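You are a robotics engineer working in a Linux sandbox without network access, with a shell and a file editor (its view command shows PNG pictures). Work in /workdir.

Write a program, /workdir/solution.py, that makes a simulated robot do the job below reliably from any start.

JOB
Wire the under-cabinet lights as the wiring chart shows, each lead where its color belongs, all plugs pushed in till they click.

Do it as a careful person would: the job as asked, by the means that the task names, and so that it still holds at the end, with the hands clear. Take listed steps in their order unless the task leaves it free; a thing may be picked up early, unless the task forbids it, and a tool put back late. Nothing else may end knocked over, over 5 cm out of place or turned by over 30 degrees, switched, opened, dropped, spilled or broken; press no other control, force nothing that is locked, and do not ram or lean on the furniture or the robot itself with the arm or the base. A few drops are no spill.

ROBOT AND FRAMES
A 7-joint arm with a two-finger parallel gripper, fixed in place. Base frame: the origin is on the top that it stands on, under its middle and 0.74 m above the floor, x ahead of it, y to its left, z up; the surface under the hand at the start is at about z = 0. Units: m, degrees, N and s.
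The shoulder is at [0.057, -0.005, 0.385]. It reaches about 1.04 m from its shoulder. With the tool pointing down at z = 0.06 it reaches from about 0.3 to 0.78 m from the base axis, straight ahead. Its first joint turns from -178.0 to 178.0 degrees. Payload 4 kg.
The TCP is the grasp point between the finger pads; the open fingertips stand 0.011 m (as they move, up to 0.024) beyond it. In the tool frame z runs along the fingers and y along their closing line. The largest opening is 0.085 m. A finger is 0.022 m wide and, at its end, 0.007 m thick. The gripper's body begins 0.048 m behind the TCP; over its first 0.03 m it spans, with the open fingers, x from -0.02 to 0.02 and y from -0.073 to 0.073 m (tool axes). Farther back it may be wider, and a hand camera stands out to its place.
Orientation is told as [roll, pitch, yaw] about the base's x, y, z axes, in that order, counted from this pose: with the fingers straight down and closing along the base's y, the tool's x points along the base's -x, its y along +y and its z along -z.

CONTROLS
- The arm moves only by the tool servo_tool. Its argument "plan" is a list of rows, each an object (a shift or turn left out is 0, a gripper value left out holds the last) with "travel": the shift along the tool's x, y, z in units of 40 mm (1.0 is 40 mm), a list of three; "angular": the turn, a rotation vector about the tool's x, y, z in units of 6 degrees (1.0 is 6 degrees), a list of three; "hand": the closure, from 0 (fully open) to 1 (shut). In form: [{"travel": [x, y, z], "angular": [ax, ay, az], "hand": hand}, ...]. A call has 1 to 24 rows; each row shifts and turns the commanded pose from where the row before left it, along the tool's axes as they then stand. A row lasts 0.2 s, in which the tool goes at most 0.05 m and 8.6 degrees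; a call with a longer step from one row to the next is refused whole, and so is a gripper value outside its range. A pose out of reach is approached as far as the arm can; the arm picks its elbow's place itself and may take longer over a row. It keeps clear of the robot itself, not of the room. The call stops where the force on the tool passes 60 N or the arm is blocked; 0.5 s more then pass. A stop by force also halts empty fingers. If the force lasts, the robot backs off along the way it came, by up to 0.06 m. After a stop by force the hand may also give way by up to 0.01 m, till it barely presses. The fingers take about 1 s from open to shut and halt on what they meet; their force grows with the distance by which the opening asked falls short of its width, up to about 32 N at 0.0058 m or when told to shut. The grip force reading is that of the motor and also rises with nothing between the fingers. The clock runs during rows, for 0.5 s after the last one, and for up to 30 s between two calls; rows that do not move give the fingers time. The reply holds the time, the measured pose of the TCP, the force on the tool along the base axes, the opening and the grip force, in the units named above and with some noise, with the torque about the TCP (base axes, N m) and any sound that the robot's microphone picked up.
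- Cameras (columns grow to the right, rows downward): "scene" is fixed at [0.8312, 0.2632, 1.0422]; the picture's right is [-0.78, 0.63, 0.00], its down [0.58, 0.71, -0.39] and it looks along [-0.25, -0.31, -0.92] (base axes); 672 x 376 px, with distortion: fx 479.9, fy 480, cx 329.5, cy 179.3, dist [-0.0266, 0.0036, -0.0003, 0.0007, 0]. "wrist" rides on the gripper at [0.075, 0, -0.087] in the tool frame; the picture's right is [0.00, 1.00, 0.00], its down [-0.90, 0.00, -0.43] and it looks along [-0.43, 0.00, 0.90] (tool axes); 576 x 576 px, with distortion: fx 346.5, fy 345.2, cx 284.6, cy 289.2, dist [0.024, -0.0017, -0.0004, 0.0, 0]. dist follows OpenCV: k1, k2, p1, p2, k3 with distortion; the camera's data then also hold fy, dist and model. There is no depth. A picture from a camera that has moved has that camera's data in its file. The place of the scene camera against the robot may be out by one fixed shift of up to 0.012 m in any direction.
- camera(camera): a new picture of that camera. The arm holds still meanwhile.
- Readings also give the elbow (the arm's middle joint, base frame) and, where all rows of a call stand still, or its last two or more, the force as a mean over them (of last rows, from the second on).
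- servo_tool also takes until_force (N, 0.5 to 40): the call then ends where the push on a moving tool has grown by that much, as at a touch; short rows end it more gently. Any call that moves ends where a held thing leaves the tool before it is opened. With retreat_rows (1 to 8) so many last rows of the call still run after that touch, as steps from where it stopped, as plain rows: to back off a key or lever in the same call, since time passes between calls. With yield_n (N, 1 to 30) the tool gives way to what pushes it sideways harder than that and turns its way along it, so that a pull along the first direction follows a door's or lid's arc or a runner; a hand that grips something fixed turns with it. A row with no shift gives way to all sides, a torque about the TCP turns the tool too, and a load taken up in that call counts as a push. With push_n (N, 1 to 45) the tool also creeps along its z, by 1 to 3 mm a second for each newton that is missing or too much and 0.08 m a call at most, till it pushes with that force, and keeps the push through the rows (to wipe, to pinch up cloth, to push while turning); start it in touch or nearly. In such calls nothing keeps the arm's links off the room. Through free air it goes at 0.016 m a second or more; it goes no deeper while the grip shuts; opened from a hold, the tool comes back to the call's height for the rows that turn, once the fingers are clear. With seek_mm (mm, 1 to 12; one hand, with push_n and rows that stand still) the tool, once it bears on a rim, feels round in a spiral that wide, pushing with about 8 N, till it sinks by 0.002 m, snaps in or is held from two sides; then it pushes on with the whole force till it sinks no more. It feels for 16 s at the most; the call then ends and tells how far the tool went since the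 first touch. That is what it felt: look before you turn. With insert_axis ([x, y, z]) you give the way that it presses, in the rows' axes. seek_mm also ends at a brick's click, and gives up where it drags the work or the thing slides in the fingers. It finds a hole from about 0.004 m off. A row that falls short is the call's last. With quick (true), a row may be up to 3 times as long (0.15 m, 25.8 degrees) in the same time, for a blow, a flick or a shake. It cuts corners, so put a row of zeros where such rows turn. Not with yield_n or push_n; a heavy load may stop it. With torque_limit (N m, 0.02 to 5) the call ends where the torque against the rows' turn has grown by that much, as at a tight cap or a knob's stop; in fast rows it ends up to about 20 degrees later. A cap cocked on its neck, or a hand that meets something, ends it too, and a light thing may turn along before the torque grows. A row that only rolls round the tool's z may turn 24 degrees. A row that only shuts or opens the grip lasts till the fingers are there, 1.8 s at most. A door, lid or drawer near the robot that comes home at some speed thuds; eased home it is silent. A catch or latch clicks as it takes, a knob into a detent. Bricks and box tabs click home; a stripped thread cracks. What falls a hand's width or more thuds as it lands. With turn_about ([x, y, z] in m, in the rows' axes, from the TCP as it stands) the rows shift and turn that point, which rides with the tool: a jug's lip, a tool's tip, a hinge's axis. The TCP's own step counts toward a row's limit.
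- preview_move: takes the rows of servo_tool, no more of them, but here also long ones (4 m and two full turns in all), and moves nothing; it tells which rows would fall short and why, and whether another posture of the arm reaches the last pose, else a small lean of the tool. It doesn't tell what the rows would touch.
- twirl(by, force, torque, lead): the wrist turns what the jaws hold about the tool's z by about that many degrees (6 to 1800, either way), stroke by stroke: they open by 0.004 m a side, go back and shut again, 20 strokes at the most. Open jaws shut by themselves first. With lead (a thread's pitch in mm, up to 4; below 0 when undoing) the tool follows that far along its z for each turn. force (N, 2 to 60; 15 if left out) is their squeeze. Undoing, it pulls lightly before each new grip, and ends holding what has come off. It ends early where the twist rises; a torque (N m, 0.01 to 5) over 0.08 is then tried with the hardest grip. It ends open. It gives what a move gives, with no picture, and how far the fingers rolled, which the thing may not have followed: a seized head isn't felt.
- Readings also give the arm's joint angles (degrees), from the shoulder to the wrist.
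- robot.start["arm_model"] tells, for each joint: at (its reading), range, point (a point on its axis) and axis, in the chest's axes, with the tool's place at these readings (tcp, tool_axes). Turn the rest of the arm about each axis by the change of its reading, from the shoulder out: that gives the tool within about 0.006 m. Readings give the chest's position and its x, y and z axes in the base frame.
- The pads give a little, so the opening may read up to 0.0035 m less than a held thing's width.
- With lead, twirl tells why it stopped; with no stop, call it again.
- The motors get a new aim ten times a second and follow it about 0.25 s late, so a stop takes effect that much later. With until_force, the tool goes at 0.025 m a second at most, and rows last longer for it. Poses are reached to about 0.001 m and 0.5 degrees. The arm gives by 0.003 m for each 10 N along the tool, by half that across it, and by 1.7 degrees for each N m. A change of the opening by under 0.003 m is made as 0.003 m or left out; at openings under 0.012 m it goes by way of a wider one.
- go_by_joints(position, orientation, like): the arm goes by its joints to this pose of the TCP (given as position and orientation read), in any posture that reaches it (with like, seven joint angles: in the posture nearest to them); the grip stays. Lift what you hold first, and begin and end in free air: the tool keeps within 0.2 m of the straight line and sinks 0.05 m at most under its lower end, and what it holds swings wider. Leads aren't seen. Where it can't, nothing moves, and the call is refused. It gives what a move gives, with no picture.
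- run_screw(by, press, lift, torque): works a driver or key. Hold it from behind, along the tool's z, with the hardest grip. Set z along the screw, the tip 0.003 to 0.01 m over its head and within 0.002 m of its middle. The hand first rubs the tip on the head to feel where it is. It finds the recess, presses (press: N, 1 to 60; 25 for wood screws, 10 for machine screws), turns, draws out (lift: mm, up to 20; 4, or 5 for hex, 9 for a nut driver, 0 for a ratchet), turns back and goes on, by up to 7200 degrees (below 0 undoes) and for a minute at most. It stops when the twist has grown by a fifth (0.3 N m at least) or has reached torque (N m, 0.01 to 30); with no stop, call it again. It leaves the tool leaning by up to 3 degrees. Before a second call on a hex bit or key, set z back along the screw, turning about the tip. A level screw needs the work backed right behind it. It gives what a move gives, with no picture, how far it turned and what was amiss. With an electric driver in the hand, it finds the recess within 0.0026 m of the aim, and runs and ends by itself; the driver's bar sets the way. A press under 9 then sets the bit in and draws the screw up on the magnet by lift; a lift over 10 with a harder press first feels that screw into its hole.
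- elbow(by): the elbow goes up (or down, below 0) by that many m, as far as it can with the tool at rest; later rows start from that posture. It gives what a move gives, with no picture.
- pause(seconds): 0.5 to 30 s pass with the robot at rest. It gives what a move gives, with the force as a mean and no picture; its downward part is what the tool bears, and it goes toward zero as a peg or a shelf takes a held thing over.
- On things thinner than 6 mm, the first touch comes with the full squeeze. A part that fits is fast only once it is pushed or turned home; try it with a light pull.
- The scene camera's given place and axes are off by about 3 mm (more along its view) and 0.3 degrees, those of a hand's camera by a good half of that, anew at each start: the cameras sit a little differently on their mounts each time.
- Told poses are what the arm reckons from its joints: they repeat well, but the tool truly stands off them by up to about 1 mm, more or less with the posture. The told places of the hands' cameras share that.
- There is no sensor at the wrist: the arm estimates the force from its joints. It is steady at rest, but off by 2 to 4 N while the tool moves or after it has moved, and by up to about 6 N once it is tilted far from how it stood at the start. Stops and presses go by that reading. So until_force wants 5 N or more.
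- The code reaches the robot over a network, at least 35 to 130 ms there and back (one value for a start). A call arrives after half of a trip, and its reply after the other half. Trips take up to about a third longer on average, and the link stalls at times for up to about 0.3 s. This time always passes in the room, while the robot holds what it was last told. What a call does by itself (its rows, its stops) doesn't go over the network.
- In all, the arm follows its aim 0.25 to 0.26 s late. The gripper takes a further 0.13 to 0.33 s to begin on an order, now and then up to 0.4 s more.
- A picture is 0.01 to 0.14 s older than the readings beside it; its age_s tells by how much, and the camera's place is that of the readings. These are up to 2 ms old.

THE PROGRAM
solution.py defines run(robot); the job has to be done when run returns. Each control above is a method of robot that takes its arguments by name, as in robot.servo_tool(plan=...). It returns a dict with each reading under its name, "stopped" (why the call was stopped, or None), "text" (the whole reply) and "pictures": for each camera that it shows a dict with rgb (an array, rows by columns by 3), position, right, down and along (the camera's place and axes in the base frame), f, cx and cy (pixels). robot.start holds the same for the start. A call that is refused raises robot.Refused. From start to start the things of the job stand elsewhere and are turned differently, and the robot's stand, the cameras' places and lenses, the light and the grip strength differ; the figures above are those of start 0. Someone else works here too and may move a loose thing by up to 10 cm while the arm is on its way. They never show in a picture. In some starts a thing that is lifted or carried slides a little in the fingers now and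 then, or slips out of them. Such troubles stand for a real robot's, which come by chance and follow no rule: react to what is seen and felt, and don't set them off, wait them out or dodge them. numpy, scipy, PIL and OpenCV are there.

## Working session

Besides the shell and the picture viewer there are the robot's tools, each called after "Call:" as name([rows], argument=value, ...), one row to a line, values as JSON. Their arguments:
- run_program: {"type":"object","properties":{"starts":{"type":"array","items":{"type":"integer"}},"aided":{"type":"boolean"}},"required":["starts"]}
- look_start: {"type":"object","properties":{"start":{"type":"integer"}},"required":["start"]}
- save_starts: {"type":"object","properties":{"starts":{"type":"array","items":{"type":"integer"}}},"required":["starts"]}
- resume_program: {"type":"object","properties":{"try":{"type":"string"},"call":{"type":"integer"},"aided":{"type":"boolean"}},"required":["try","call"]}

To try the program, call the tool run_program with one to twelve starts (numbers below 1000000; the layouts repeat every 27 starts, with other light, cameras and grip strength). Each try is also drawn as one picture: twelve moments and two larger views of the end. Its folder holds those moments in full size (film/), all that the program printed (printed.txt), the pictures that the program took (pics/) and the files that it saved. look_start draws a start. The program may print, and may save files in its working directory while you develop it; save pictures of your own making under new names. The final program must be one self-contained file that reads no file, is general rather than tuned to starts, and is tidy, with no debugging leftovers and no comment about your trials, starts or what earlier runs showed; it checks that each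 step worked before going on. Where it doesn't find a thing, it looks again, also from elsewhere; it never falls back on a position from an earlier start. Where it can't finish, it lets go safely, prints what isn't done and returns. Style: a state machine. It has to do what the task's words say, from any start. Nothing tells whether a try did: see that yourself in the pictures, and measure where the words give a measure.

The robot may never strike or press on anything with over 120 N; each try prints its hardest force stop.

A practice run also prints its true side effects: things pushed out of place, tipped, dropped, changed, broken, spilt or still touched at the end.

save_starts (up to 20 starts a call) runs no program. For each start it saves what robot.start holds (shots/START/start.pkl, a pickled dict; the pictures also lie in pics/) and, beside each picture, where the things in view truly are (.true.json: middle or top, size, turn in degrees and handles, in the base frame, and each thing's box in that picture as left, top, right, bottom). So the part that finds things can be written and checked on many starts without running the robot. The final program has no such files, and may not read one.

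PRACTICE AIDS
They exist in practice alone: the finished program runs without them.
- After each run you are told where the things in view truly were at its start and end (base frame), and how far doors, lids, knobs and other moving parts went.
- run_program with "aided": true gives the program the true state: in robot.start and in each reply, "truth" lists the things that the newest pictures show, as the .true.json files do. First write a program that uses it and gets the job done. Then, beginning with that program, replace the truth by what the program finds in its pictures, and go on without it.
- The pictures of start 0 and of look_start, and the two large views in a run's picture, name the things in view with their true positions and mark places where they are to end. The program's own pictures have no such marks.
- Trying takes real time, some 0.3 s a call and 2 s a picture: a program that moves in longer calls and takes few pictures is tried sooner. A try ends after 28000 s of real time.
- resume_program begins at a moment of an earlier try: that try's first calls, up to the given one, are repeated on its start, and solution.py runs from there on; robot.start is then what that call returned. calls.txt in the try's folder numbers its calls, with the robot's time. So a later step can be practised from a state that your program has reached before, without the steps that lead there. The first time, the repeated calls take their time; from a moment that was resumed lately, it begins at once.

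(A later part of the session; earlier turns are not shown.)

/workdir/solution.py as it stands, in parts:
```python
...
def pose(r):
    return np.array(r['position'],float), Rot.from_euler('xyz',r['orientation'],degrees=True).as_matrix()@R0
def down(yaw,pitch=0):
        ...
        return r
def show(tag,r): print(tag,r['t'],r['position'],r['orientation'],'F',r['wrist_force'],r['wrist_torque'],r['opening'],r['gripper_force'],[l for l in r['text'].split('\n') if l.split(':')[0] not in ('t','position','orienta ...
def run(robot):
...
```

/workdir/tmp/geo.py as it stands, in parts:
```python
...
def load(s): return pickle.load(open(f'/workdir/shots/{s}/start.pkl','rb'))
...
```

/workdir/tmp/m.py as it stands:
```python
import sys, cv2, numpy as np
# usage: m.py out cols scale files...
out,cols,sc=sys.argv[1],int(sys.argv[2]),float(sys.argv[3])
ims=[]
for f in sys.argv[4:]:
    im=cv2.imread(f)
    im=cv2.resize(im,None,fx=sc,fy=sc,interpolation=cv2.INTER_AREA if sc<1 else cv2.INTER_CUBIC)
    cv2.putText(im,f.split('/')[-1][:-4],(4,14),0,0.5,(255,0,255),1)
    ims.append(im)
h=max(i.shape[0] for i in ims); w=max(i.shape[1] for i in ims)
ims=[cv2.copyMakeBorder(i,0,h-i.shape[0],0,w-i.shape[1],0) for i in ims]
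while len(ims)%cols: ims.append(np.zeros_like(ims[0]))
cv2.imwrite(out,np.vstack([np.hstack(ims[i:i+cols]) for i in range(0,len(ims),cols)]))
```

```bash
cd /workdir; grep -v STOP $(ls -d runs/* | tail -1)/printed.txt
```

```text
0 0 [-0.127  28.3363 51.5   ] [-0.1964 18.9319 51.4   ] [-0.5655 -1.2729 -0.1   ] None 16.9
1 0 [ 0.8628 28.7607 51.5   ] [-0.3381 20.6289 51.3   ] [-0.0001  0.9899 -0.7   ] None 19.7
2 0 [ 2.9136 27.7003 51.2   ] [-0.1257 19.0026 51.3   ] [-2.9696 -1.6975 -1.    ] None 22.7
3 0 [ 3.5499 28.4782 51.7   ] [ 0.8638 22.2554 51.7   ] [-6.6465 -1.698  -1.8   ] None 25.6
-1 0 [-0.9047 27.1341 51.5   ] [-0.5502 20.5581 51.4   ] [-0.1415  0.5657  0.8   ] None 28.3
-2 0 [-2.1775 27.2754 51.2   ] [ 0.7222 23.2453 51.6   ] [6.0097 4.597  1.6   ] None 30.8
-3 0 [-3.238  26.2146 51.4   ] [-3.3081 21.7598 51.8   ] [-0.4951  0.7777  0.7   ] None 33.4
0 1 [-0.2684 27.6292 52.4   ] [-0.3383 21.9017 51.3   ] [-0.7779  0.6363 -1.2   ] None 35.7
0 2 [ 0.0851 28.407  53.8   ] [-0.4797 21.9016 52.1   ] [-1.3435  0.3534 -1.5   ] None 38.4
0 3 [ 0.2973 27.9121 54.7   ] [-0.2676 21.9724 52.9   ] [-0.8487  1.4141 -2.9   ] None 41.1
0 -1 [-0.1975 26.8514 50.7   ] [-0.2675 21.5481 51.8   ] [-2.0505 -0.3538  3.    ] None 43.7
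0 -2 [ 0.2266 27.4171 49.2   ] [-0.4089 21.1238 51.4   ] [-0.5659  1.2727  4.3   ] None 46.4
0 -3 [-0.0563 28.2656 48.6   ] [-0.8332 21.8309 49.    ] [-1.6969 -0.8488  0.6   ] None 49.0
4 0 [ 4.3278 27.842  50.9   ] [ 3.9751 21.8316 51.6   ] [-0.9194  0.9191  0.3   ] None 51.7
0 4 [ 0.4387 28.195  55.5   ] [-0.3383 21.9017 56.    ] [-1.1314  0.5655 -0.2   ] None 54.4
in 59.3 [0.3982, 0.009, 0.052] [0.3, 1.5, -134.6] F [2.1, 0.0, -0.7] [0.15, 0.28, -0.03] 0.0129 31.8 ['heard: snap', "stopped in row 17: the force on the tool changed by as much as was asked; the commanded pose now lies on the row's line, as far along as the tool got"] ['heard', 'stopped in row 17']
[-0.4076 12.073  52.    ] [ 0.    12.073 51.4  ]
p 60.9 [0.3982, 0.009, 0.052] [0.3, 1.5, -134.6] F [1.9, 0.0, -0.5] [0.14, 0.29, -0.02] 0.0129 32.6 ['mean force: [2.05, -0.01, -0.59]'] ['mean force']
open 62.2 [0.3982, 0.009, 0.0519] [0.3, 1.5, -134.6] F [1.3, -0.8, -0.8] [0.16, 0.26, -0.01] 0.0258 0.1 ['mean force: [1.53, -0.46, -0.61]'] ['mean force']
up 63.2 [0.4005, 0.0115, 0.1026] [0.4, 1.5, -134.6] F [1.0, -3.1, -0.2] [0.45, 0.11, -0.02] 0.0258 0.0 [] []
[ -0.2666  15.4671 102.6   ] [ -0.      17.0729 101.4   ]
```

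```bash
cd /workdir; mkdir -p src; cat > src/a_head.py <<'E'
"""Wires the under-cabinet lights as the chart shows.

Black: driver OUT to dimmer IN.  Blue: sensor OUT to dimmer SENSOR.
Red: dimmer OUT to splitter IN.  Yellow: splitter 1, 2, 3 to puck 1, 2, 3.

The board frame has its origin on the table under the socket of puck 1, u along
the row of sockets toward puck 3, n out of the sockets and z up.  Lengths are in
metres and angles in degrees unless a name says otherwise.
"""
import itertools
from dataclasses import dataclass, field

import cv2
import numpy as np
from scipy import ndimage
from scipy.optimize import least_squares, minimize
from scipy.spatial import cKDTree
from scipy.spatial.transform import Rotation

# The kit: each socket's place along the board, and the chart's connections.
SOCKETS = {
    "driver OUT": -0.295, "sensor OUT": -0.225, "dimmer IN": -0.160,
    "dimmer SENSOR": -0.120, "dimmer OUT": -0.080, "puck 1": 0.0,
    "splitter IN": 0.080, "splitter 1": 0.120, "splitter 2": 0.160,
    "splitter 3": 0.200, "puck 2": 0.280, "puck 3": 0.380,
}
CHART = (
    ("black", "driver OUT", "dimmer IN"),
    ("blue", "sensor OUT", "dimmer SENSOR"),
    ("red", "dimmer OUT", "splitter IN"),
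    ("yellow", "puck 1", "splitter 1"),
    ("yellow", "splitter 2", "puck 2"),
    ("yellow", "splitter 3", "puck 3"),
)
SOCKET_Z = 0.032
# Tops of the units: u from, u to, n from, n to, height, lightness, warmth.
UNIT_TOPS = (
    (-0.380, -0.270, -0.060, 0.0, 0.050, -1.0, 0.0),
    (-0.245, -0.205, -0.050, 0.0, 0.048, -0.3, -0.5),
    (-0.180, -0.060, -0.060, 0.0, 0.050, -0.2, 0.0),
    (-0.020, 0.020, -0.068, -0.024, 0.044, 0.4, 0.03),
    (0.060, 0.220, -0.045, 0.0, 0.050, 0.4, 0.03),
    (0.260, 0.300, -0.068, -0.024, 0.044, 0.4, 0.03),
    (0.360, 0.400, -0.068, -0.024, 0.044, 0.4, 0.03),
)
BOARD_U, BOARD_N, BOARD_Z = (-0.400, 0.432), (-0.105, 0.006), 0.018
UP = np.array([0.0, 0.0, 1.0])


def unit(v):
    return v / np.linalg.norm(v, axis=-1, keepdims=True)


def wrap(angle):
    return (angle + 180.0) % 360.0 - 180.0


def heading(v):
    return float(np.degrees(np.arctan2(v[1], v[0])))


def direction(yaw, rise=0.0):
    a, b = np.radians(yaw), np.radians(rise)
    return np.array([np.cos(a) * np.cos(b), np.sin(a) * np.cos(b), np.sin(b)])


def turn(axis, angle):
    return Rotation.from_euler(axis, angle, degrees=True).as_matrix()


E
cat > src/b_view.py <<'E'
# ---------------------------------------------------------------- pictures

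class View:
    """A picture with its camera.  `mount` corrects the camera's seat: shift, turn."""

    def __init__(self, picture, mount=np.zeros(6)):
        self.picture = picture
        self.rgb = picture["rgb"]
        told = np.array([picture["right"], picture["down"], picture["along"]], float)
        self.origin = np.asarray(picture["position"], float) + mount[:3] @ told
        self.axes = Rotation.from_rotvec(mount[3:]).as_matrix() @ told
        self.focal = np.array([picture["f"], picture.get("fy", picture["f"])])
        self.middle = np.array([picture["cx"], picture["cy"]])
        self.dist = np.array(picture.get("dist", np.zeros(5)), float)

    def project(self, points):
        """Pixels of points; those that cannot be in the picture land far outside."""
        c = (np.asarray(points) - self.origin) @ self.axes.T
        depth = np.maximum(c[..., 2], 1e-3)
        x, y = c[..., 0] / depth, c[..., 1] / depth
        k1, k2, p1, p2 = self.dist[:4]
        r2 = x * x + y * y
        gain = 1 + r2 * (k1 + k2 * r2)
        flat = np.stack([x * gain + 2 * p1 * x * y + p2 * (r2 + 2 * x * x),
                         y * gain + p1 * (r2 + 2 * y * y) + 2 * p2 * x * y], -1)
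        return np.where((r2 < 3)[..., None], flat * self.focal + self.middle, -1e3)

    def rays(self, pixels):
        matrix = np.array([[self.focal[0], 0, self.middle[0]],
                           [0, self.focal[1], self.middle[1]], [0, 0, 1]])
        flat = cv2.undistortPoints(np.asarray(pixels, float).reshape(-1, 1, 2), matrix, self.dist)
        return unit(np.c_[flat[:, 0], np.ones(len(flat))] @ self.axes)

    def on_level(self, pixels, z):
        rays = self.rays(pixels)
        return self.origin + rays * ((z - self.origin[2]) / np.minimum(rays[:, 2], -1e-3))[:, None]

    def sample(self, image, points, outside=0.0):
        """Values of `image` where the points appear."""
        pixels = self.project(points).astype(np.float32)
        flat = pixels.reshape(-1, 2)
        padded = np.resize(flat, (-(-len(flat) // 1024), 1024, 2))
        values = cv2.remap(image, padded, None, cv2.INTER_LINEAR, borderValue=(outside,) * 4)
        values = values.reshape((-1,) + image.shape[2:])[:len(flat)]
        return values.reshape(pixels.shape[:-1] + image.shape[2:])


E
cat > src/c_board.py <<'E'
# ---------------------------------------------------------------- the board

@dataclass
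class Board:
    x: float
    y: float
    yaw: float
    z: float = 0.0

    @property
    def along(self):
        return direction(self.yaw)

    @property
    def out(self):
        return direction(self.yaw - 90.0)

    @property
    def inward_yaw(self):
        return wrap(self.yaw + 90.0)

    def to_base(self, local):
        return np.asarray(local) @ np.array([self.along, self.out, UP]) + [self.x, self.y, self.z]

    def to_local(self, point):
        return (np.asarray(point) - [self.x, self.y, self.z]) @ np.array([self.along, self.out, UP]).T

    def socket(self, name):
        return self.to_base([SOCKETS[name], 0.0, SOCKET_Z])


def board_pattern(step):
    """Points on the units and the wood round them, with the lightness and warmth due there."""
    points, looks = [], []
    for u0, u1, n0, n1, z, lightness, warmth in UNIT_TOPS:
        for u in np.linspace(u0 + 0.003, u1 - 0.003, int((u1 - u0) / step) + 2):
            for n in np.linspace(n0 + 0.003, n1 - 0.003, int((n1 - n0) / step) + 2):
                points.append((u, n, z))
                looks.append((lightness, warmth))
    wood = [(u, n, 0.0) for u in np.arange(-0.39, 0.43, 2 * step) for n in (0.025, 0.07, 0.12)]
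    wood += [(u, -0.004, BOARD_Z) for u in (-0.045, 0.04, 0.24, 0.32, 0.34, 0.415) for _ in range(3)]
    return np.array(points + wood), np.array(looks + [(0.0, 0.22)] * len(wood))


def tone(view):
    """Lightness and warmth of each pixel."""
    rgb = cv2.GaussianBlur(view.rgb.astype(np.float32), (0, 0), 1.0) + 12.0
    return np.dstack([np.log(rgb.mean(2) / 160.0),
                      (rgb[..., 0] - rgb[..., 2]) / (rgb[..., 0] + rgb[..., 2])])


def board_scores(views, tones, poses, pattern):
    """How well each pose (x, y, yaw) explains the views, 1 at best."""
    points, looks = pattern
    c, s = np.cos(np.radians(poses[:, 2:])), np.sin(np.radians(poses[:, 2:]))
    placed = np.stack([poses[:, :1] + points[:, 0] * c + points[:, 1] * s,
                       poses[:, 1:2] + points[:, 0] * s - points[:, 1] * c,
                       points[:, 2] + 0 * c], -1)
    seen = np.concatenate([v.sample(t, placed, np.nan) for v, t in zip(views, tones)], 1)
    due = np.tile(looks, (len(views), 1))
    valid = np.isfinite(seen)
    count = np.maximum(valid.sum(1, keepdims=True), 1)
    seen, due = np.where(valid, seen, 0.0), due * valid
    seen = (seen - seen.sum(1, keepdims=True) / count) * valid
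    due = (due - due.sum(1, keepdims=True) / count) * valid
    match = (seen * due).sum(1) / np.sqrt((seen ** 2).sum(1) * (due ** 2).sum(1) + 0.05)
    return match.mean(1) * np.minimum(1.0, count[:, 0, 0] / (0.6 * len(points)))


def refine_board(views, pose):
    tones, pattern = [tone(v) for v in views], board_pattern(0.008)
    steps = np.array(list(itertools.product((-1, 0, 1), repeat=3)))
    pose = np.array(pose, float)
    for size in (0.012, 0.012, 0.006, 0.006, 0.003, 0.003, 0.0015, 0.0015):
        poses = pose + steps * [size, size, size * 120]
        scores = board_scores(views, tones, poses, pattern)
        pose = poses[scores.argmax()]
    return Board(*pose), float(scores.max())


def search_board(view):
    """The best pose of the board in one view, tried round everything blue."""
    shades = tone(view)
    rows, columns = np.nonzero(shades[..., 1] < -0.15)
    if len(rows) == 0:
        return None, 0.0
    spots = view.on_level(np.c_[columns, rows], UNIT_TOPS[1][4])[:, :2]
    spots = np.unique(np.round(spots[np.hypot(*spots.T) < 1.1] / 0.02), axis=0) * 0.02
    if len(spots) == 0:
        return None, 0.0
    pattern, found = board_pattern(0.03), []
    for yaw in np.arange(0.0, 360.0, 3.0):
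        shift = Board(0.0, 0.0, yaw).to_base([SOCKETS["sensor OUT"], -0.025, 0.0])[:2]
        poses = np.c_[spots - shift, np.full(len(spots), yaw)]
        scores = board_scores([view], [shades], poses, pattern)
        found.append((scores.max(), tuple(poses[scores.argmax()])))
    return max((refine_board([view], pose) for _, pose in sorted(found)[-4:]), key=lambda f: f[1])


E
cat > tmp/t1.py <<'E'
import pickle,time,json
exec(open('src/a_head.py').read()+open('src/b_view.py').read()+open('src/c_board.py').read())
np.set_printoptions(precision=0,suppress=True,linewidth=200)
out={}
for s in range(27):
    d=pickle.load(open(f'shots/{s}/start.pkl','rb')); t=time.time()
    b,sc=search_board(View(d['pictures']['scene']))
    b2,sc2=search_board(View(d['pictures']['wrist']))
    out[s]=(b.x,b.y,b.yaw)
    print(s,'%.3f %.3f %.1f  %.2f'%(b.x,b.y,b.yaw,sc), '| %.3f %.3f %.1f  %.2f'%(b2.x,b2.y,b2.yaw,sc2) if b2 else None,'%.1fs'%(time.time()-t),'base',b.to_local([0.06,0,0])[:2]*1000,'r %.2f %.2f'%(np.hypot(*(b.socket('driver OUT')[:2]-[0.06,0])),np.hypot(*(b.socket('puck 3')[:2]-[0.06,0]))))
    T=json.load(open(f'shots/{s}/pics/000_scene.true.json'))['things']
    print('     ',' '.join('%s(%d,%d)'%(x['name'][:3],*(b.to_local(x['centre'])[:2]*1000)) for x in T if 'plug' in x['name']))
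pickle.dump(out,open('tmp/boards.pkl','wb'))
E
python3 tmp/t1.py
```

```text
0 0.482 -0.082 132.9  0.87 | 0.474 -0.085 135.0  0.90 0.4s base [ 347. -253.] r 0.69 0.26
      bla(-292,46) bla(38,17) blu(-326,101) blu(10,68) red(-407,156) red(-74,182) yel(95,51) yel(422,-13) yel(90,209) yel(422,171)
1 0.483 0.115 45.7  0.94 | 0.485 0.096 45.3  0.82 0.5s base [-378. -223.] r 0.24 0.79
      bla(-416,75) bla(-83,74) blu(-452,20) blu(-139,124) red(-334,155) red(-5,116) yel(23,65) yel(356,59) yel(-29,162) yel(287,261)
2 0.492 0.100 44.8  0.93 | 0.491 0.089 49.0  0.76 0.4s base [-377. -233.] r 0.25 0.79
      bla(-385,42) bla(-60,75) blu(-438,132) blu(-123,8) red(-485,14) red(-166,123) yel(0,13) yel(331,31) yel(87,93) yel(420,88)
3 0.398 -0.018 135.6  0.92 | 0.401 0.152 115.3  0.50 0.3s base [ 253. -224.] r 0.59 0.26
      bla(-351,74) bla(-20,35) blu(-455,41) blu(-117,20) red(-349,155) red(-34,264) yel(91,91) yel(110,19) yel(45,175) yel(359,288)
4 0.467 -0.079 135.5  0.90 | 0.469 0.201 116.0  0.51 0.8s base [ 346. -229.] r 0.68 0.23
      bla(-432,42) bla(-99,71) blu(-363,113) blu(-25,110) red(-328,222) red(4,212) yel(88,72) yel(417,57) yel(-3,15) yel(315,95)
5 0.480 0.100 45.7  0.94 | 0.388 0.175 71.9  0.73 0.4s base [-365. -230.] r 0.24 0.78
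      bla(-405,26) bla(-77,19) blu(-333,103) blu(4,81) red(-280,69) red(43,44) yel(88,70) yel(422,80) yel(28,213) yel(361,238)
6 0.489 0.103 46.6  0.94 | 0.443 -0.308 284.2  0.39 0.5s base [-370. -241.] r 0.25 0.79
      bla(-445,4) bla(-112,23) blu(-355,29) blu(-17,59) red(-474,47) red(-144,94) yel(101,79) yel(434,93) yel(-71,205) yel(258,258)
7 0.434 -0.117 136.4  0.96 | 0.558 0.022 153.2  0.59 0.4s base [ 351. -173.] r 0.67 0.18
      bla(-325,64) bla(7,50) blu(-301,221) blu(7,103) red(-334,165) red(-11,241) yel(15,15) yel(340,86) yel(6,166) yel(338,195)
8 0.486 0.116 45.2  0.92 | 0.392 0.171 73.6  0.72 0.4s base [-383. -220.] r 0.24 0.79
      bla(-375,66) bla(-42,53) blu(-457,24) blu(-135,132) red(-360,222) red(-30,170) yel(81,55) yel(414,35) yel(5,111) yel(339,119)
9 0.392 -0.005 135.4  0.94 | 0.435 0.242 112.8  0.52 0.4s base [ 240. -229.] r 0.58 0.27
      bla(-420,72) bla(-88,42) blu(-398,110) blu(-61,85) red(-361,155) red(-28,172) yel(-27,212) yel(305,180) yel(80,109) yel(413,127)
10 0.403 -0.017 134.6  0.93 | 0.432 0.188 109.8  0.48 0.4s base [ 253. -232.] r 0.60 0.26
      bla(-349,12) bla(-16,31) blu(-433,52) blu(-96,49) red(-330,158) red(-7,74) yel(64,36) yel(397,25) yel(-12,153) yel(319,126)
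11 0.475 0.096 44.2  0.79 | 0.606 -0.173 337.4  0.37 0.3s base [-365. -220.] r 0.23 0.78
      bla(-59,67) blu(-467,116) blu(-138,54) red(-309,245) red(20,193) yel(-7,155) yel(324,186) yel(22,51) yel(353,19) yel(-7,260)
12 0.434 -0.119 135.9  0.92 | 0.435 -0.118 133.3  0.83 0.6s base [ 351. -175.] r 0.67 0.18
      bla(-448,41) bla(-116,13) blu(-332,197) blu(-2,122) red(-263,132) red(49,16) yel(52,59) yel(384,21) yel(16,203) yel(349,216)
13 0.466 -0.077 134.0  0.93 | 0.471 -0.085 135.0  0.93 0.6s base [ 337. -238.] r 0.68 0.24
      bla(-452,83) bla(-122,28) blu(-268,97) blu(56,193) red(-338,162) red(-13,237) yel(-36,200) yel(286,119) yel(34,73) yel(360,3)
14 0.494 0.089 44.6  0.95 None 0.3s base [-371. -242.] r 0.25 0.79
      bla(-333,52) bla(-5,12) blu(-442,43) blu(-111,-2) red(-400,125) red(-70,172) yel(65,20) yel(399,17) yel(9,169) yel(328,75)
15 0.487 0.093 46.0  0.92 | 0.596 -0.144 339.7  0.42 0.3s base [-364. -242.] r 0.25 0.78
      bla(-344,32) bla(-11,63) blu(-142,20) red(-336,242) red(-21,135) yel(52,42) yel(383,79) yel(40,219) yel(373,211) yel(-32,303)
16 0.372 0.253 179.9  0.90 | 0.394 0.283 178.7  0.93 0.6s base [ 312. -253.] r 0.66 0.26
      bla(-379,32) bla(-52,83) blu(-496,71) blu(-164,43) red(-338,161) red(-5,143) yel(-29,196) yel(289,96) yel(-43,255) yel(287,210)
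17 0.469 -0.085 134.8  0.95 | 0.476 -0.082 134.4  0.90 0.4s base [ 348. -230.] r 0.68 0.23
      bla(-391,36) bla(-58,17) blu(-247,139) blu(65,17) red(-484,119) red(-150,99) yel(43,57) yel(376,74) yel(-33,199) yel(295,255)
18 0.427 -0.001 136.9  0.91 | 0.482 0.086 133.4  0.39 0.6s base [ 268. -250.] r 0.62 0.27
      bla(-327,26) bla(3,-9) blu(-386,75) blu(-49,79) red(-377,134) red(-44,116) yel(126,49) yel(458,11) yel(87,169) yel(421,172)
19 0.486 0.097 44.6  0.95 | 0.506 0.205 95.6  0.36 0.4s base [-372. -230.] r 0.24 0.79
      bla(-319,67) bla(8,9) blu(-396,90) blu(-60,120) red(-295,233) red(36,208) yel(-37,62) yel(295,50) yel(98,93) yel(430,61)
20 0.483 0.092 44.6  0.94 | 0.303 0.333 60.2  0.50 0.4s base [-366. -231.] r 0.24 0.78
      bla(-384,43) bla(-52,13) blu(-412,104) blu(-74,118) red(-441,172) red(-108,153) yel(5,118) yel(329,197) yel(80,15) yel(414,25)
21 0.484 0.086 44.6  0.95 | 0.386 0.180 117.2  0.57 0.4s base [-362. -237.] r 0.25 0.78
      bla(-437,23) bla(-104,27) blu(-428,90) blu(-90,100) red(-338,158) red(-4,163) yel(106,1) yel(440,11) yel(-28,16) yel(304,22)
22 0.447 -0.073 135.7  0.90 | 0.422 0.201 121.3  0.42 0.5s base [ 328. -218.] r 0.66 0.22
      bla(-467,70) bla(-135,60) blu(-375,97) blu(-37,87) red(-457,138) red(-126,177) yel(70,23) yel(399,76) yel(0,206) yel(331,239)
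23 0.442 -0.051 136.2  0.96 | 0.436 -0.053 136.1  0.87 0.4s base [ 311. -227.] r 0.65 0.24
      bla(-325,43) bla(5,13) blu(-377,87) blu(-38,96) red(-355,154) red(-23,145) yel(101,13) yel(432,43) yel(-36,287) yel(278,178)
24 0.254 0.432 90.5  0.91 | 0.506 0.308 56.0  0.38 0.5s base [-430. -197.] r 0.24 0.83
      bla(-364,63) bla(-30,49) blu(-399,119) blu(-61,103) red(-384,237) red(-56,175) yel(67,53) yel(400,35) yel(57,106) yel(390,111)
25 0.401 -0.005 136.3  0.94 | 0.484 0.053 110.8  0.67 0.4s base [ 250. -232.] r 0.59 0.27
      bla(-303,61) bla(27,17) blu(-440,8) blu(-103,8) red(-388,97) red(-56,123) yel(106,58) yel(439,85) yel(-52,203) yel(279,177)
26 0.403 0.327 176.6  0.89 | 0.392 0.265 181.6  0.88 0.7s base [ 323. -347.] r 0.71 0.35
      bla(-397,37) bla(-73,-16) blu(-327,62) blu(3,11) red(-400,94) red(-67,116) yel(1,57) yel(330,6) yel(72,0) yel(405,20)
```

```bash
cd /workdir; cat >> src/c_board.py <<'E'
def find_hole(view, board, name, reach):
    """Pixel of a socket's dark hole within `reach` of where it is expected, or None."""
    step = 0.0004
    span = np.arange(-reach - 0.007, reach + 0.007, step)
    across, up = np.meshgrid(span, span)
    face = board.socket(name) + across[..., None] * board.along + up[..., None] * UP
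    pixels = view.project(face)
    if pixels.min() < 0 or pixels[..., 0].max() > view.rgb.shape[1] or pixels[..., 1].max() > CLEAR_ROWS:
        return None
    patch = np.log(view.sample(view.rgb.max(2).astype(np.float32), face) + 10.0)
    radius = 0.0018 if "sensor" in name.lower() else 0.0028
    gap = np.hypot(*np.mgrid[-16:17, -16:17]) * step
    core, ring = gap < 0.8 * radius, (gap > radius + 0.0012) & (gap < 0.0064)
    inner = cv2.filter2D(patch, -1, core / core.sum())
    around = cv2.filter2D(patch, -1, ring / ring.sum())
    spread = np.sqrt(np.maximum(cv2.filter2D(patch ** 2, -1, ring / ring.sum()) - around ** 2, 0))
    contrast = (around - inner - 1.5 * spread)[16:-16, 16:-16]
    if contrast.max() < 0.2:
        return None
    row, column = np.array(np.unravel_index(contrast.argmax(), contrast.shape)) + 16
    near = np.hypot(across - span[column], up - span[row]) < radius + 0.0012
    dark = np.clip(np.exp(around[row, column]) * 0.85 - np.exp(patch), 0, None) * near
    return view.project((face * dark[..., None]).sum((0, 1)) / dark.sum())


def fit_sockets(pictures, board, mount, reach):
    """Fits the board's pose and the camera's seat to the holes seen.  Also gives the holes that agree."""
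    seen = []
    for index, picture in enumerate(pictures):
        for name in SOCKETS:
            pixel = find_hole(View(picture, mount), board, name, reach)
            if pixel is not None:
                seen.append((index, name, pixel))
    if len(seen) < 4:
        return board, mount, []

    def misses(x):
        trial, views = Board(*x[:4]), [View(p, x[4:]) for p in pictures]
        return np.array([views[i].project(trial.socket(name)) - pixel for i, name, pixel in seen])

    def residuals(x):
        return np.r_[misses(x).ravel() / 0.5, x[3] / 0.001, x[4:7] / 0.002, x[7:] / 0.003]

    x = np.r_[board.x, board.y, board.yaw, board.z, mount]
    for softness in (8.0, 1.5):
        x = least_squares(residuals, x, loss="cauchy", f_scale=softness,
                          x_scale=[0.001, 0.001, 0.1] + [0.001] * 7).x
    agreeing = [name for (_, name, _), miss in zip(seen, misses(x)) if np.hypot(*miss) < 2.0]
    return Board(*x[:4]), x[4:], agreeing


E
python3 - <<'E'
s=open('/workdir/src/a_head.py').read()
s=s.replace('UP = np.array([0.0, 0.0, 1.0])','''
# The hand, in its own axes.
FULL_OPENING = 0.085
CAMERA_SEAT = np.array([0.075, 0.0, -0.087])
CAMERA_TILT = 25.5
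CLEAR_ROWS = 318                      # the hand camera's rows that the fingers never cover
FINGER_REACH = 0.0238                 # from the TCP to the tips of nearly shut fingers
FINGER_WIDTH, FINGER_THICKNESS = 0.022, 0.007
WRIST_REACH = (0.27, 0.705)           # from the shoulder to the wrist, clear of the elbow's ends
UP = np.array([0.0, 0.0, 1.0])
DOWNWARD = np.diag([-1.0, 1.0, -1.0])''')
open('/workdir/src/a_head.py','w').write(s)
E
cat > src/e_arm.py <<'E'
# ---------------------------------------------------------------- the arm

def attitude(yaw, lean=0.0, roll=0.0):
    """Tool axes with the camera behind a pin that heads along `yaw`.

    `lean` tips the fingers toward the pin's heading, `roll` turns them about it.
    """
    return turn("z", yaw) @ turn("x", roll) @ turn("y", -lean) @ DOWNWARD


def swing_and_twist(axes):
    """Splits tool axes into a tilt from straight down and a turn about the vertical."""
    normal = np.cross(-UP, axes[:, 2])
    size = np.linalg.norm(normal)
    swing = normal / max(size, 1e-9) * np.arctan2(size, -axes[2, 2])
    return swing, heading(-(Rotation.from_rotvec(-swing).as_matrix() @ axes)[:, 0])


class Blocked(Exception):
    """A move did not get where it was meant to."""


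class Arm:
    """Moves the tool, and keeps track of the pose that it was last sent to."""

    def __init__(self, robot):
        self.robot = robot
        self.reading = robot.start
        model = robot.start["arm_model"]
        self.shoulder = np.add(robot.start["chest position"], model["point"][0][:2] + [model["point"][1][2]])
        self.hand_length = np.linalg.norm(np.subtract(model["tcp"], model["point"][5]))
        self.aim = self.pose
        last_joint = self.reading["joint angles"][6]
        self.winding = last_joint + wrap(self.winding_at(*self.aim) - last_joint)
        self.mount = np.zeros(6)
        self.heard = ""

    @property
    def pose(self):
        axes = Rotation.from_euler("xyz", self.reading["orientation"], degrees=True).as_matrix()
        return np.array(self.reading["position"], float), axes @ DOWNWARD

    @property
    def opening(self):
        return self.reading["opening"]

    def wrist(self, position, axes):
        return position - self.hand_length * axes[:, 2] - self.shoulder

    def shortfall(self, position, axes):
        """How far the wrist lies beyond its reach (above 0) or inside it (below 0)."""
        distance = np.linalg.norm(self.wrist(position, axes))
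        return distance - np.clip(distance, *WRIST_REACH)

    def winding_at(self, position, axes):
        """The last joint's angle that a pose needs with the elbow upright."""
        return wrap(swing_and_twist(axes)[1] - heading(self.wrist(position, axes)) - 180.0)

    def within_reach(self, position, axes, pivot):
        """The pose tilted about `pivot` just enough for the wrist to get there."""
        for _ in range(60):
            miss = self.shortfall(position, axes)
            if abs(miss) < 1e-4:
                break
            hinge = unit(np.cross(self.wrist(position, axes), UP))
            tilt = Rotation.from_rotvec(hinge * np.clip(miss / 0.4, -0.03, 0.03)).as_matrix()
            position, axes = pivot + tilt @ (position - pivot), tilt @ axes
        return position, axes

    def course(self, start, winding, goal, goal_winding, step, free):
        """Poses along a straight line, turning so that the last joint ends at `goal_winding`."""
        (p0, a0), (p1, a1) = start, goal
        (s0, t0), (s1, t1) = swing_and_twist(a0), swing_and_twist(a1)
        sweep = goal_winding - winding + wrap(heading(self.wrist(p1, a1)) - heading(self.wrist(p0, a0)))
        twist = sweep + wrap(t1 - t0 - sweep)
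        angle = np.hypot(twist, np.degrees(np.linalg.norm(s1 - s0)))
        count = int(np.ceil(max(np.linalg.norm(p1 - p0) / step, angle / 7.0, 1.0)))
        poses = []
        for share in np.arange(1, count + 1) / count:
            position = p0 + share * (p1 - p0)
            axes = Rotation.from_rotvec(s0 + share * (s1 - s0)).as_matrix() @ attitude(t0 + share * twist)
            poses.append(self.within_reach(position, axes, position) if free else (position, axes))
        return poses

    @staticmethod
    def rows(start, poses):
        rows, (position, axes) = [], start
        for goal, goal_axes in poses:
            spin = Rotation.from_matrix(axes.T @ goal_axes).as_rotvec()
            parts = int(np.ceil(max(np.degrees(np.linalg.norm(spin)) / 8.4, 1.0)))
            shift = (goal - position) / parts
            for _ in range(parts):
                rows.append({"travel": (axes.T @ shift / 0.04).tolist(),
                             "angular": (np.degrees(spin) / parts / 6.0).tolist()})
                axes = axes @ Rotation.from_rotvec(spin / parts).as_matrix()
            position = goal
        return rows

    def servo(self, rows, **options):
        self.reading = self.robot.servo_tool(plan=rows, **options)
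        self.heard += str(self.reading.get("heard", ""))
        return self.reading["stopped"]

    def adopt(self, pose):
        self.winding += wrap(self.winding_at(*pose) - self.winding)
        self.aim = pose

    def move(self, *poses, winding=None, opening=None, step=0.04, free=False):
        """Goes through the poses; raises Blocked if it is stopped or ends elsewhere.

        The last joint ends at `winding` (if not given, wherever is nearest).  With
        `free`, the hand may tilt on the way to stay within reach.
        """
        path, start, wound = [], self.aim, self.winding
        for pose in poses:
            near = wound if winding is None or np.allclose(pose[1], start[1]) else winding
            goal_winding = near + wrap(self.winding_at(*pose) - near)
            path += self.course(start, wound, pose, goal_winding, step, free)
            start, wound = path[-1], goal_winding
        rows = self.rows(self.aim, path)
        if opening is not None:
            rows[0]["hand"] = 1.0 - opening / FULL_OPENING
        stopped = None
        while rows and not stopped:
            stopped, rows = self.servo(rows[:24]), rows[24:]
        position, axes = self.pose
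        astray = Rotation.from_matrix(axes.T @ start[1]).magnitude() > 0.06
        if stopped or astray or np.linalg.norm(position - start[0]) > 0.004:
            last_joint = self.reading["joint angles"][6]
            self.aim = self.pose
            self.winding = last_joint + wrap(self.winding_at(*self.aim) - last_joint)
            raise Blocked(stopped or "the arm fell short")
        self.aim, self.winding = start, wound

    def shift(self, offset, **options):
        self.move((self.aim[0] + offset, self.aim[1]), **options)

    def feel(self, offset, force):
        """Shifts slowly until the push has grown by `force`.  Tells whether it has."""
        position, axes = self.aim
        path = self.course(self.aim, self.winding, (position + offset, axes), self.winding,
                           max(0.002, np.linalg.norm(offset) / 20), False)
        stopped = self.servo(self.rows(self.aim, path), until_force=force)
        if not stopped:
            self.aim = (position + offset, axes)
        elif "row's line" in stopped:
            self.aim = (position + unit(offset) * ((self.pose[0] - position) @ unit(offset)), axes)
        else:
            self.adopt(self.pose)
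        return bool(stopped)

    def grip(self, opening):
        self.servo([{"hand": 1.0 - opening / FULL_OPENING}])

    def picture(self):
        self.reading = self.robot.camera(camera="wrist")
        return View(self.reading["pictures"]["wrist"], self.mount)

    def viewpoint(self, target, distance, yaw, slant, off_axis=20.0):
        """The pose from which the camera sees `target`, `slant` off the vertical."""
        axes = attitude(yaw, slant + off_axis - CAMERA_TILT)
        sight = direction(yaw, slant - 90.0)
        return self.within_reach(target - distance * sight - axes @ CAMERA_SEAT, axes, target)

    def travel(self, pose, opening=None, clear=0.09):
        """Goes to a pose with an empty hand, above everything on the board."""
        (start, axes), goal = self.aim, pose[0]
        poses = [pose]
        if np.linalg.norm((goal - start)[:2]) > 0.02 or not np.allclose(axes, pose[1], atol=0.2):
            if start[2] < clear:
                poses.insert(0, (np.r_[start[:2], clear], axes))
            if goal[2] < clear:
                poses.insert(-1, (np.r_[goal[:2], clear], pose[1]))
        self.move(*poses, winding=self.winding_at(*pose), opening=opening, free=True)


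E
cat > tmp/collect.py <<'E'
import pickle
def run(robot):
    np.set_printoptions(precision=4,suppress=True,linewidth=200)
    arm=Arm(robot); D={}
    board,sc=search_board(View(robot.start['pictures']['scene']))
    print('scene',board,sc)
    side=np.sign(board.to_local(arm.aim[0])[0]) or 1
    views=[]
    for u in (0.19*side,-0.19*side):
        arm.travel(arm.viewpoint(board.to_base([u,0.11,0]),0.46,board.inward_yaw,0),opening=0.085)
        views.append(arm.picture())
    D['over']=[v.picture for v in views]
    board,sc=refine_board(views,(board.x,board.y,board.yaw)); print('wrist',board,sc)
    pics=[]
    for u,dy,slant,dist in [(-0.17,25,40,0.2),(-0.12,-25,30,0.2),(0.06,0,45,0.19),(0.16,30,35,0.2),(0.29,-25,40,0.22)][::int(side)]:
        arm.travel(arm.viewpoint(board.to_base([u,0,SOCKET_Z]),dist,board.inward_yaw+dy,slant,off_axis=8))
        pics.append(arm.picture().picture)
    D['holes']=pics
    mount=np.zeros(6)
    for reach in (0.008,0.003):
        board,mount,ok=fit_sockets(pics,board,mount,reach); print(board,mount*1000,len(ok),len(set(ok)))
    arm.mount=mount; D['board']=(board.x,board.y,board.yaw,board.z); D['mount']=mount
    D['survey']=[]
    for u in (0.19*side,-0.19*side):
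        arm.travel(arm.viewpoint(board.to_base([u,0.16,0]),0.42,board.inward_yaw,0))
        D['survey'].append(arm.picture().picture)
    pickle.dump(D,open('data.pkl','wb'))
    for name in ['driver OUT','sensor OUT','puck 2','puck 3']:
        best=None
        for lean in range(0,36,5):
            for roll in range(-30,31,5):
                A=attitude(board.inward_yaw,lean,roll); ps=[board.socket(name)+n*board.out-0.019*A[:,2] for n in (0.01,0.04)]
                if all(arm.shortfall(p,A)==0 for p in ps):
                    c=lean**2+roll**2
                    if best is None or c<best[0]: best=(c,lean,roll,ps,A)
        if best is None: print(name,'NO POSE'); continue
        c,lean,roll,ps,A=best
        try:
            arm.travel((ps[1]+0.01*UP,A),opening=0.013); arm.move((ps[0]+0.008*board.out+0.01*UP,A),step=0.01)
            print(name,lean,roll,'ok',(arm.pose[0]-arm.aim[0])*1000,arm.reading['joint angles'],round(arm.winding),arm.reading['elbow'][2],arm.reading['wrist_force'])
            arm.shift(0.02*board.out)
        except Blocked as e: print(name,lean,roll,'BLOCKED',e,arm.reading['text'])
    arm.shift(0.1*UP,free=True)
E
cat src/a_head.py src/b_view.py src/c_board.py src/e_arm.py tmp/collect.py > solution.py
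```

```text
(no output)
```

Call:
run_program(starts=[12])

```text
start 12: the program ran to its end; ended at 47 s after 32 calls; force stops 0; side effects: none; picture: runs/009_start12/film.png
truly, at the start (base frame, m): black lead middle [0.656, -0.295, 0.003]; black plug middle [0.785, -0.401, 0.007], turned -153.0 degrees; black plug middle [0.527, -0.19, 0.007], turned -160.0 degrees; blue lead middle [0.665, -0.12, 0.003]; blue plug middle [0.81, -0.208, 0.007], turned -161.0 degrees; blue plug middle [0.521, -0.032, 0.007], turned -170.0 degrees; red lead middle [0.563, -0.14, 0.003]; red plug middle [0.715, -0.207, 0.007], turned -144.0 degrees; red plug middle [0.41, -0.073, 0.007], turned -133.0 degrees; yellow lead middle [0.305, 0.063, 0.003]; yellow plug middle [0.438, -0.039, 0.007], turned 74.0 degrees; yellow plug middle [0.173, 0.164, 0.007], turned 72.0 degrees; yellow lead middle [0.449, 0.159, 0.003]; yellow plug middle [0.564, 0.039, 0.007], turned 68.0 degrees; yellow plug middle [0.334, 0.28, 0.007], turned 63.0 degrees; yellow lead middle [0.372, 0.176, 0.003]
truly, at the end (base frame, m): black lead middle [0.656, -0.295, 0.003]; black plug middle [0.785, -0.401, 0.007], turned -153.0 degrees; black plug middle [0.527, -0.19, 0.007], turned -160.0 degrees; blue lead middle [0.665, -0.12, 0.003]; blue plug middle [0.81, -0.208, 0.007], turned -161.0 degrees; blue plug middle [0.521, -0.032, 0.007], turned -170.0 degrees; red lead middle [0.563, -0.14, 0.003]; red plug middle [0.715, -0.207, 0.007], turned -144.0 degrees; red plug middle [0.41, -0.073, 0.007], turned -133.0 degrees; yellow lead middle [0.305, 0.063, 0.003]; yellow plug middle [0.438, -0.039, 0.007], turned 74.0 degrees; yellow plug middle [0.173, 0.164,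 0.007], turned 72.0 degrees; yellow lead middle [0.449, 0.159, 0.003]; yellow plug middle [0.564, 0.039, 0.007], turned 68.0 degrees; yellow plug middle [0.334, 0.28, 0.007], turned 63.0 degrees; yellow lead middle [0.372, 0.176, 0.003]
scene Board(x=np.float64(0.43407864376269045), y=np.float64(-0.11872330470336309), yaw=np.float64(135.9), z=0.0) 0.9191040359090135
wrist Board(x=np.float64(0.43407864376269045), y=np.float64(-0.1217233047033631), yaw=np.float64(135.18), z=0.0) 0.909582836900398
Board(x=np.float64(0.43785091464828685), y=np.float64(-0.11943274460564192), yaw=np.float64(135.05926826280435), z=np.float64(-0.0005475536368509746)) [-0.4847 -1.3804  3.6298 -1.1472 -0.8004  0.0418] 20 11
Board(x=np.float64(0.4378735332270203), y=np.float64(-0.11944739705812063), yaw=np.float64(135.05663502011322), z=np.float64(-0.0006218751657045241)) [-0.4504 -1.3327  3.6272 -1.6649 -0.6975  0.0271] 23 12
driver OUT 0 0 ok [-0.0915  1.3971  0.1219] [-34.0, 73.1, -19.2, 46.0, 20.5, 63.4, 64.0] 73 0.509 [-1.1, -1.3, -0.5]
sensor OUT 0 0 ok [-0.1451  1.1486  0.5219] [-34.9, 64.7, -19.4, 68.0, 22.6, 50.9, 56.9] 71 0.5669 [-0.3, 0.7, -0.7]
puck 2 10 -5 ok [-1.2883  0.2295 -0.6183] [20.7, 46.4, -4.1, 138.9, 19.2, 6.2, 2.5] 22 0.676 [1.8, 1.6, 0.2]
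puck 3 15 0 ok [-1.9966 -0.1086 -0.6307] [47.6, 47.2, -4.4, 136.9, 9.8, 11.0, -15.4] -6 0.671 [1.1, -1.4, 0.6]
```

```bash
cd /workdir; python3 tmp/m.py tmp/a.png 3 0.8 $(ls runs/009_start12/pics/*_wrist.png | tail -9)
```

```text
(no output)
```

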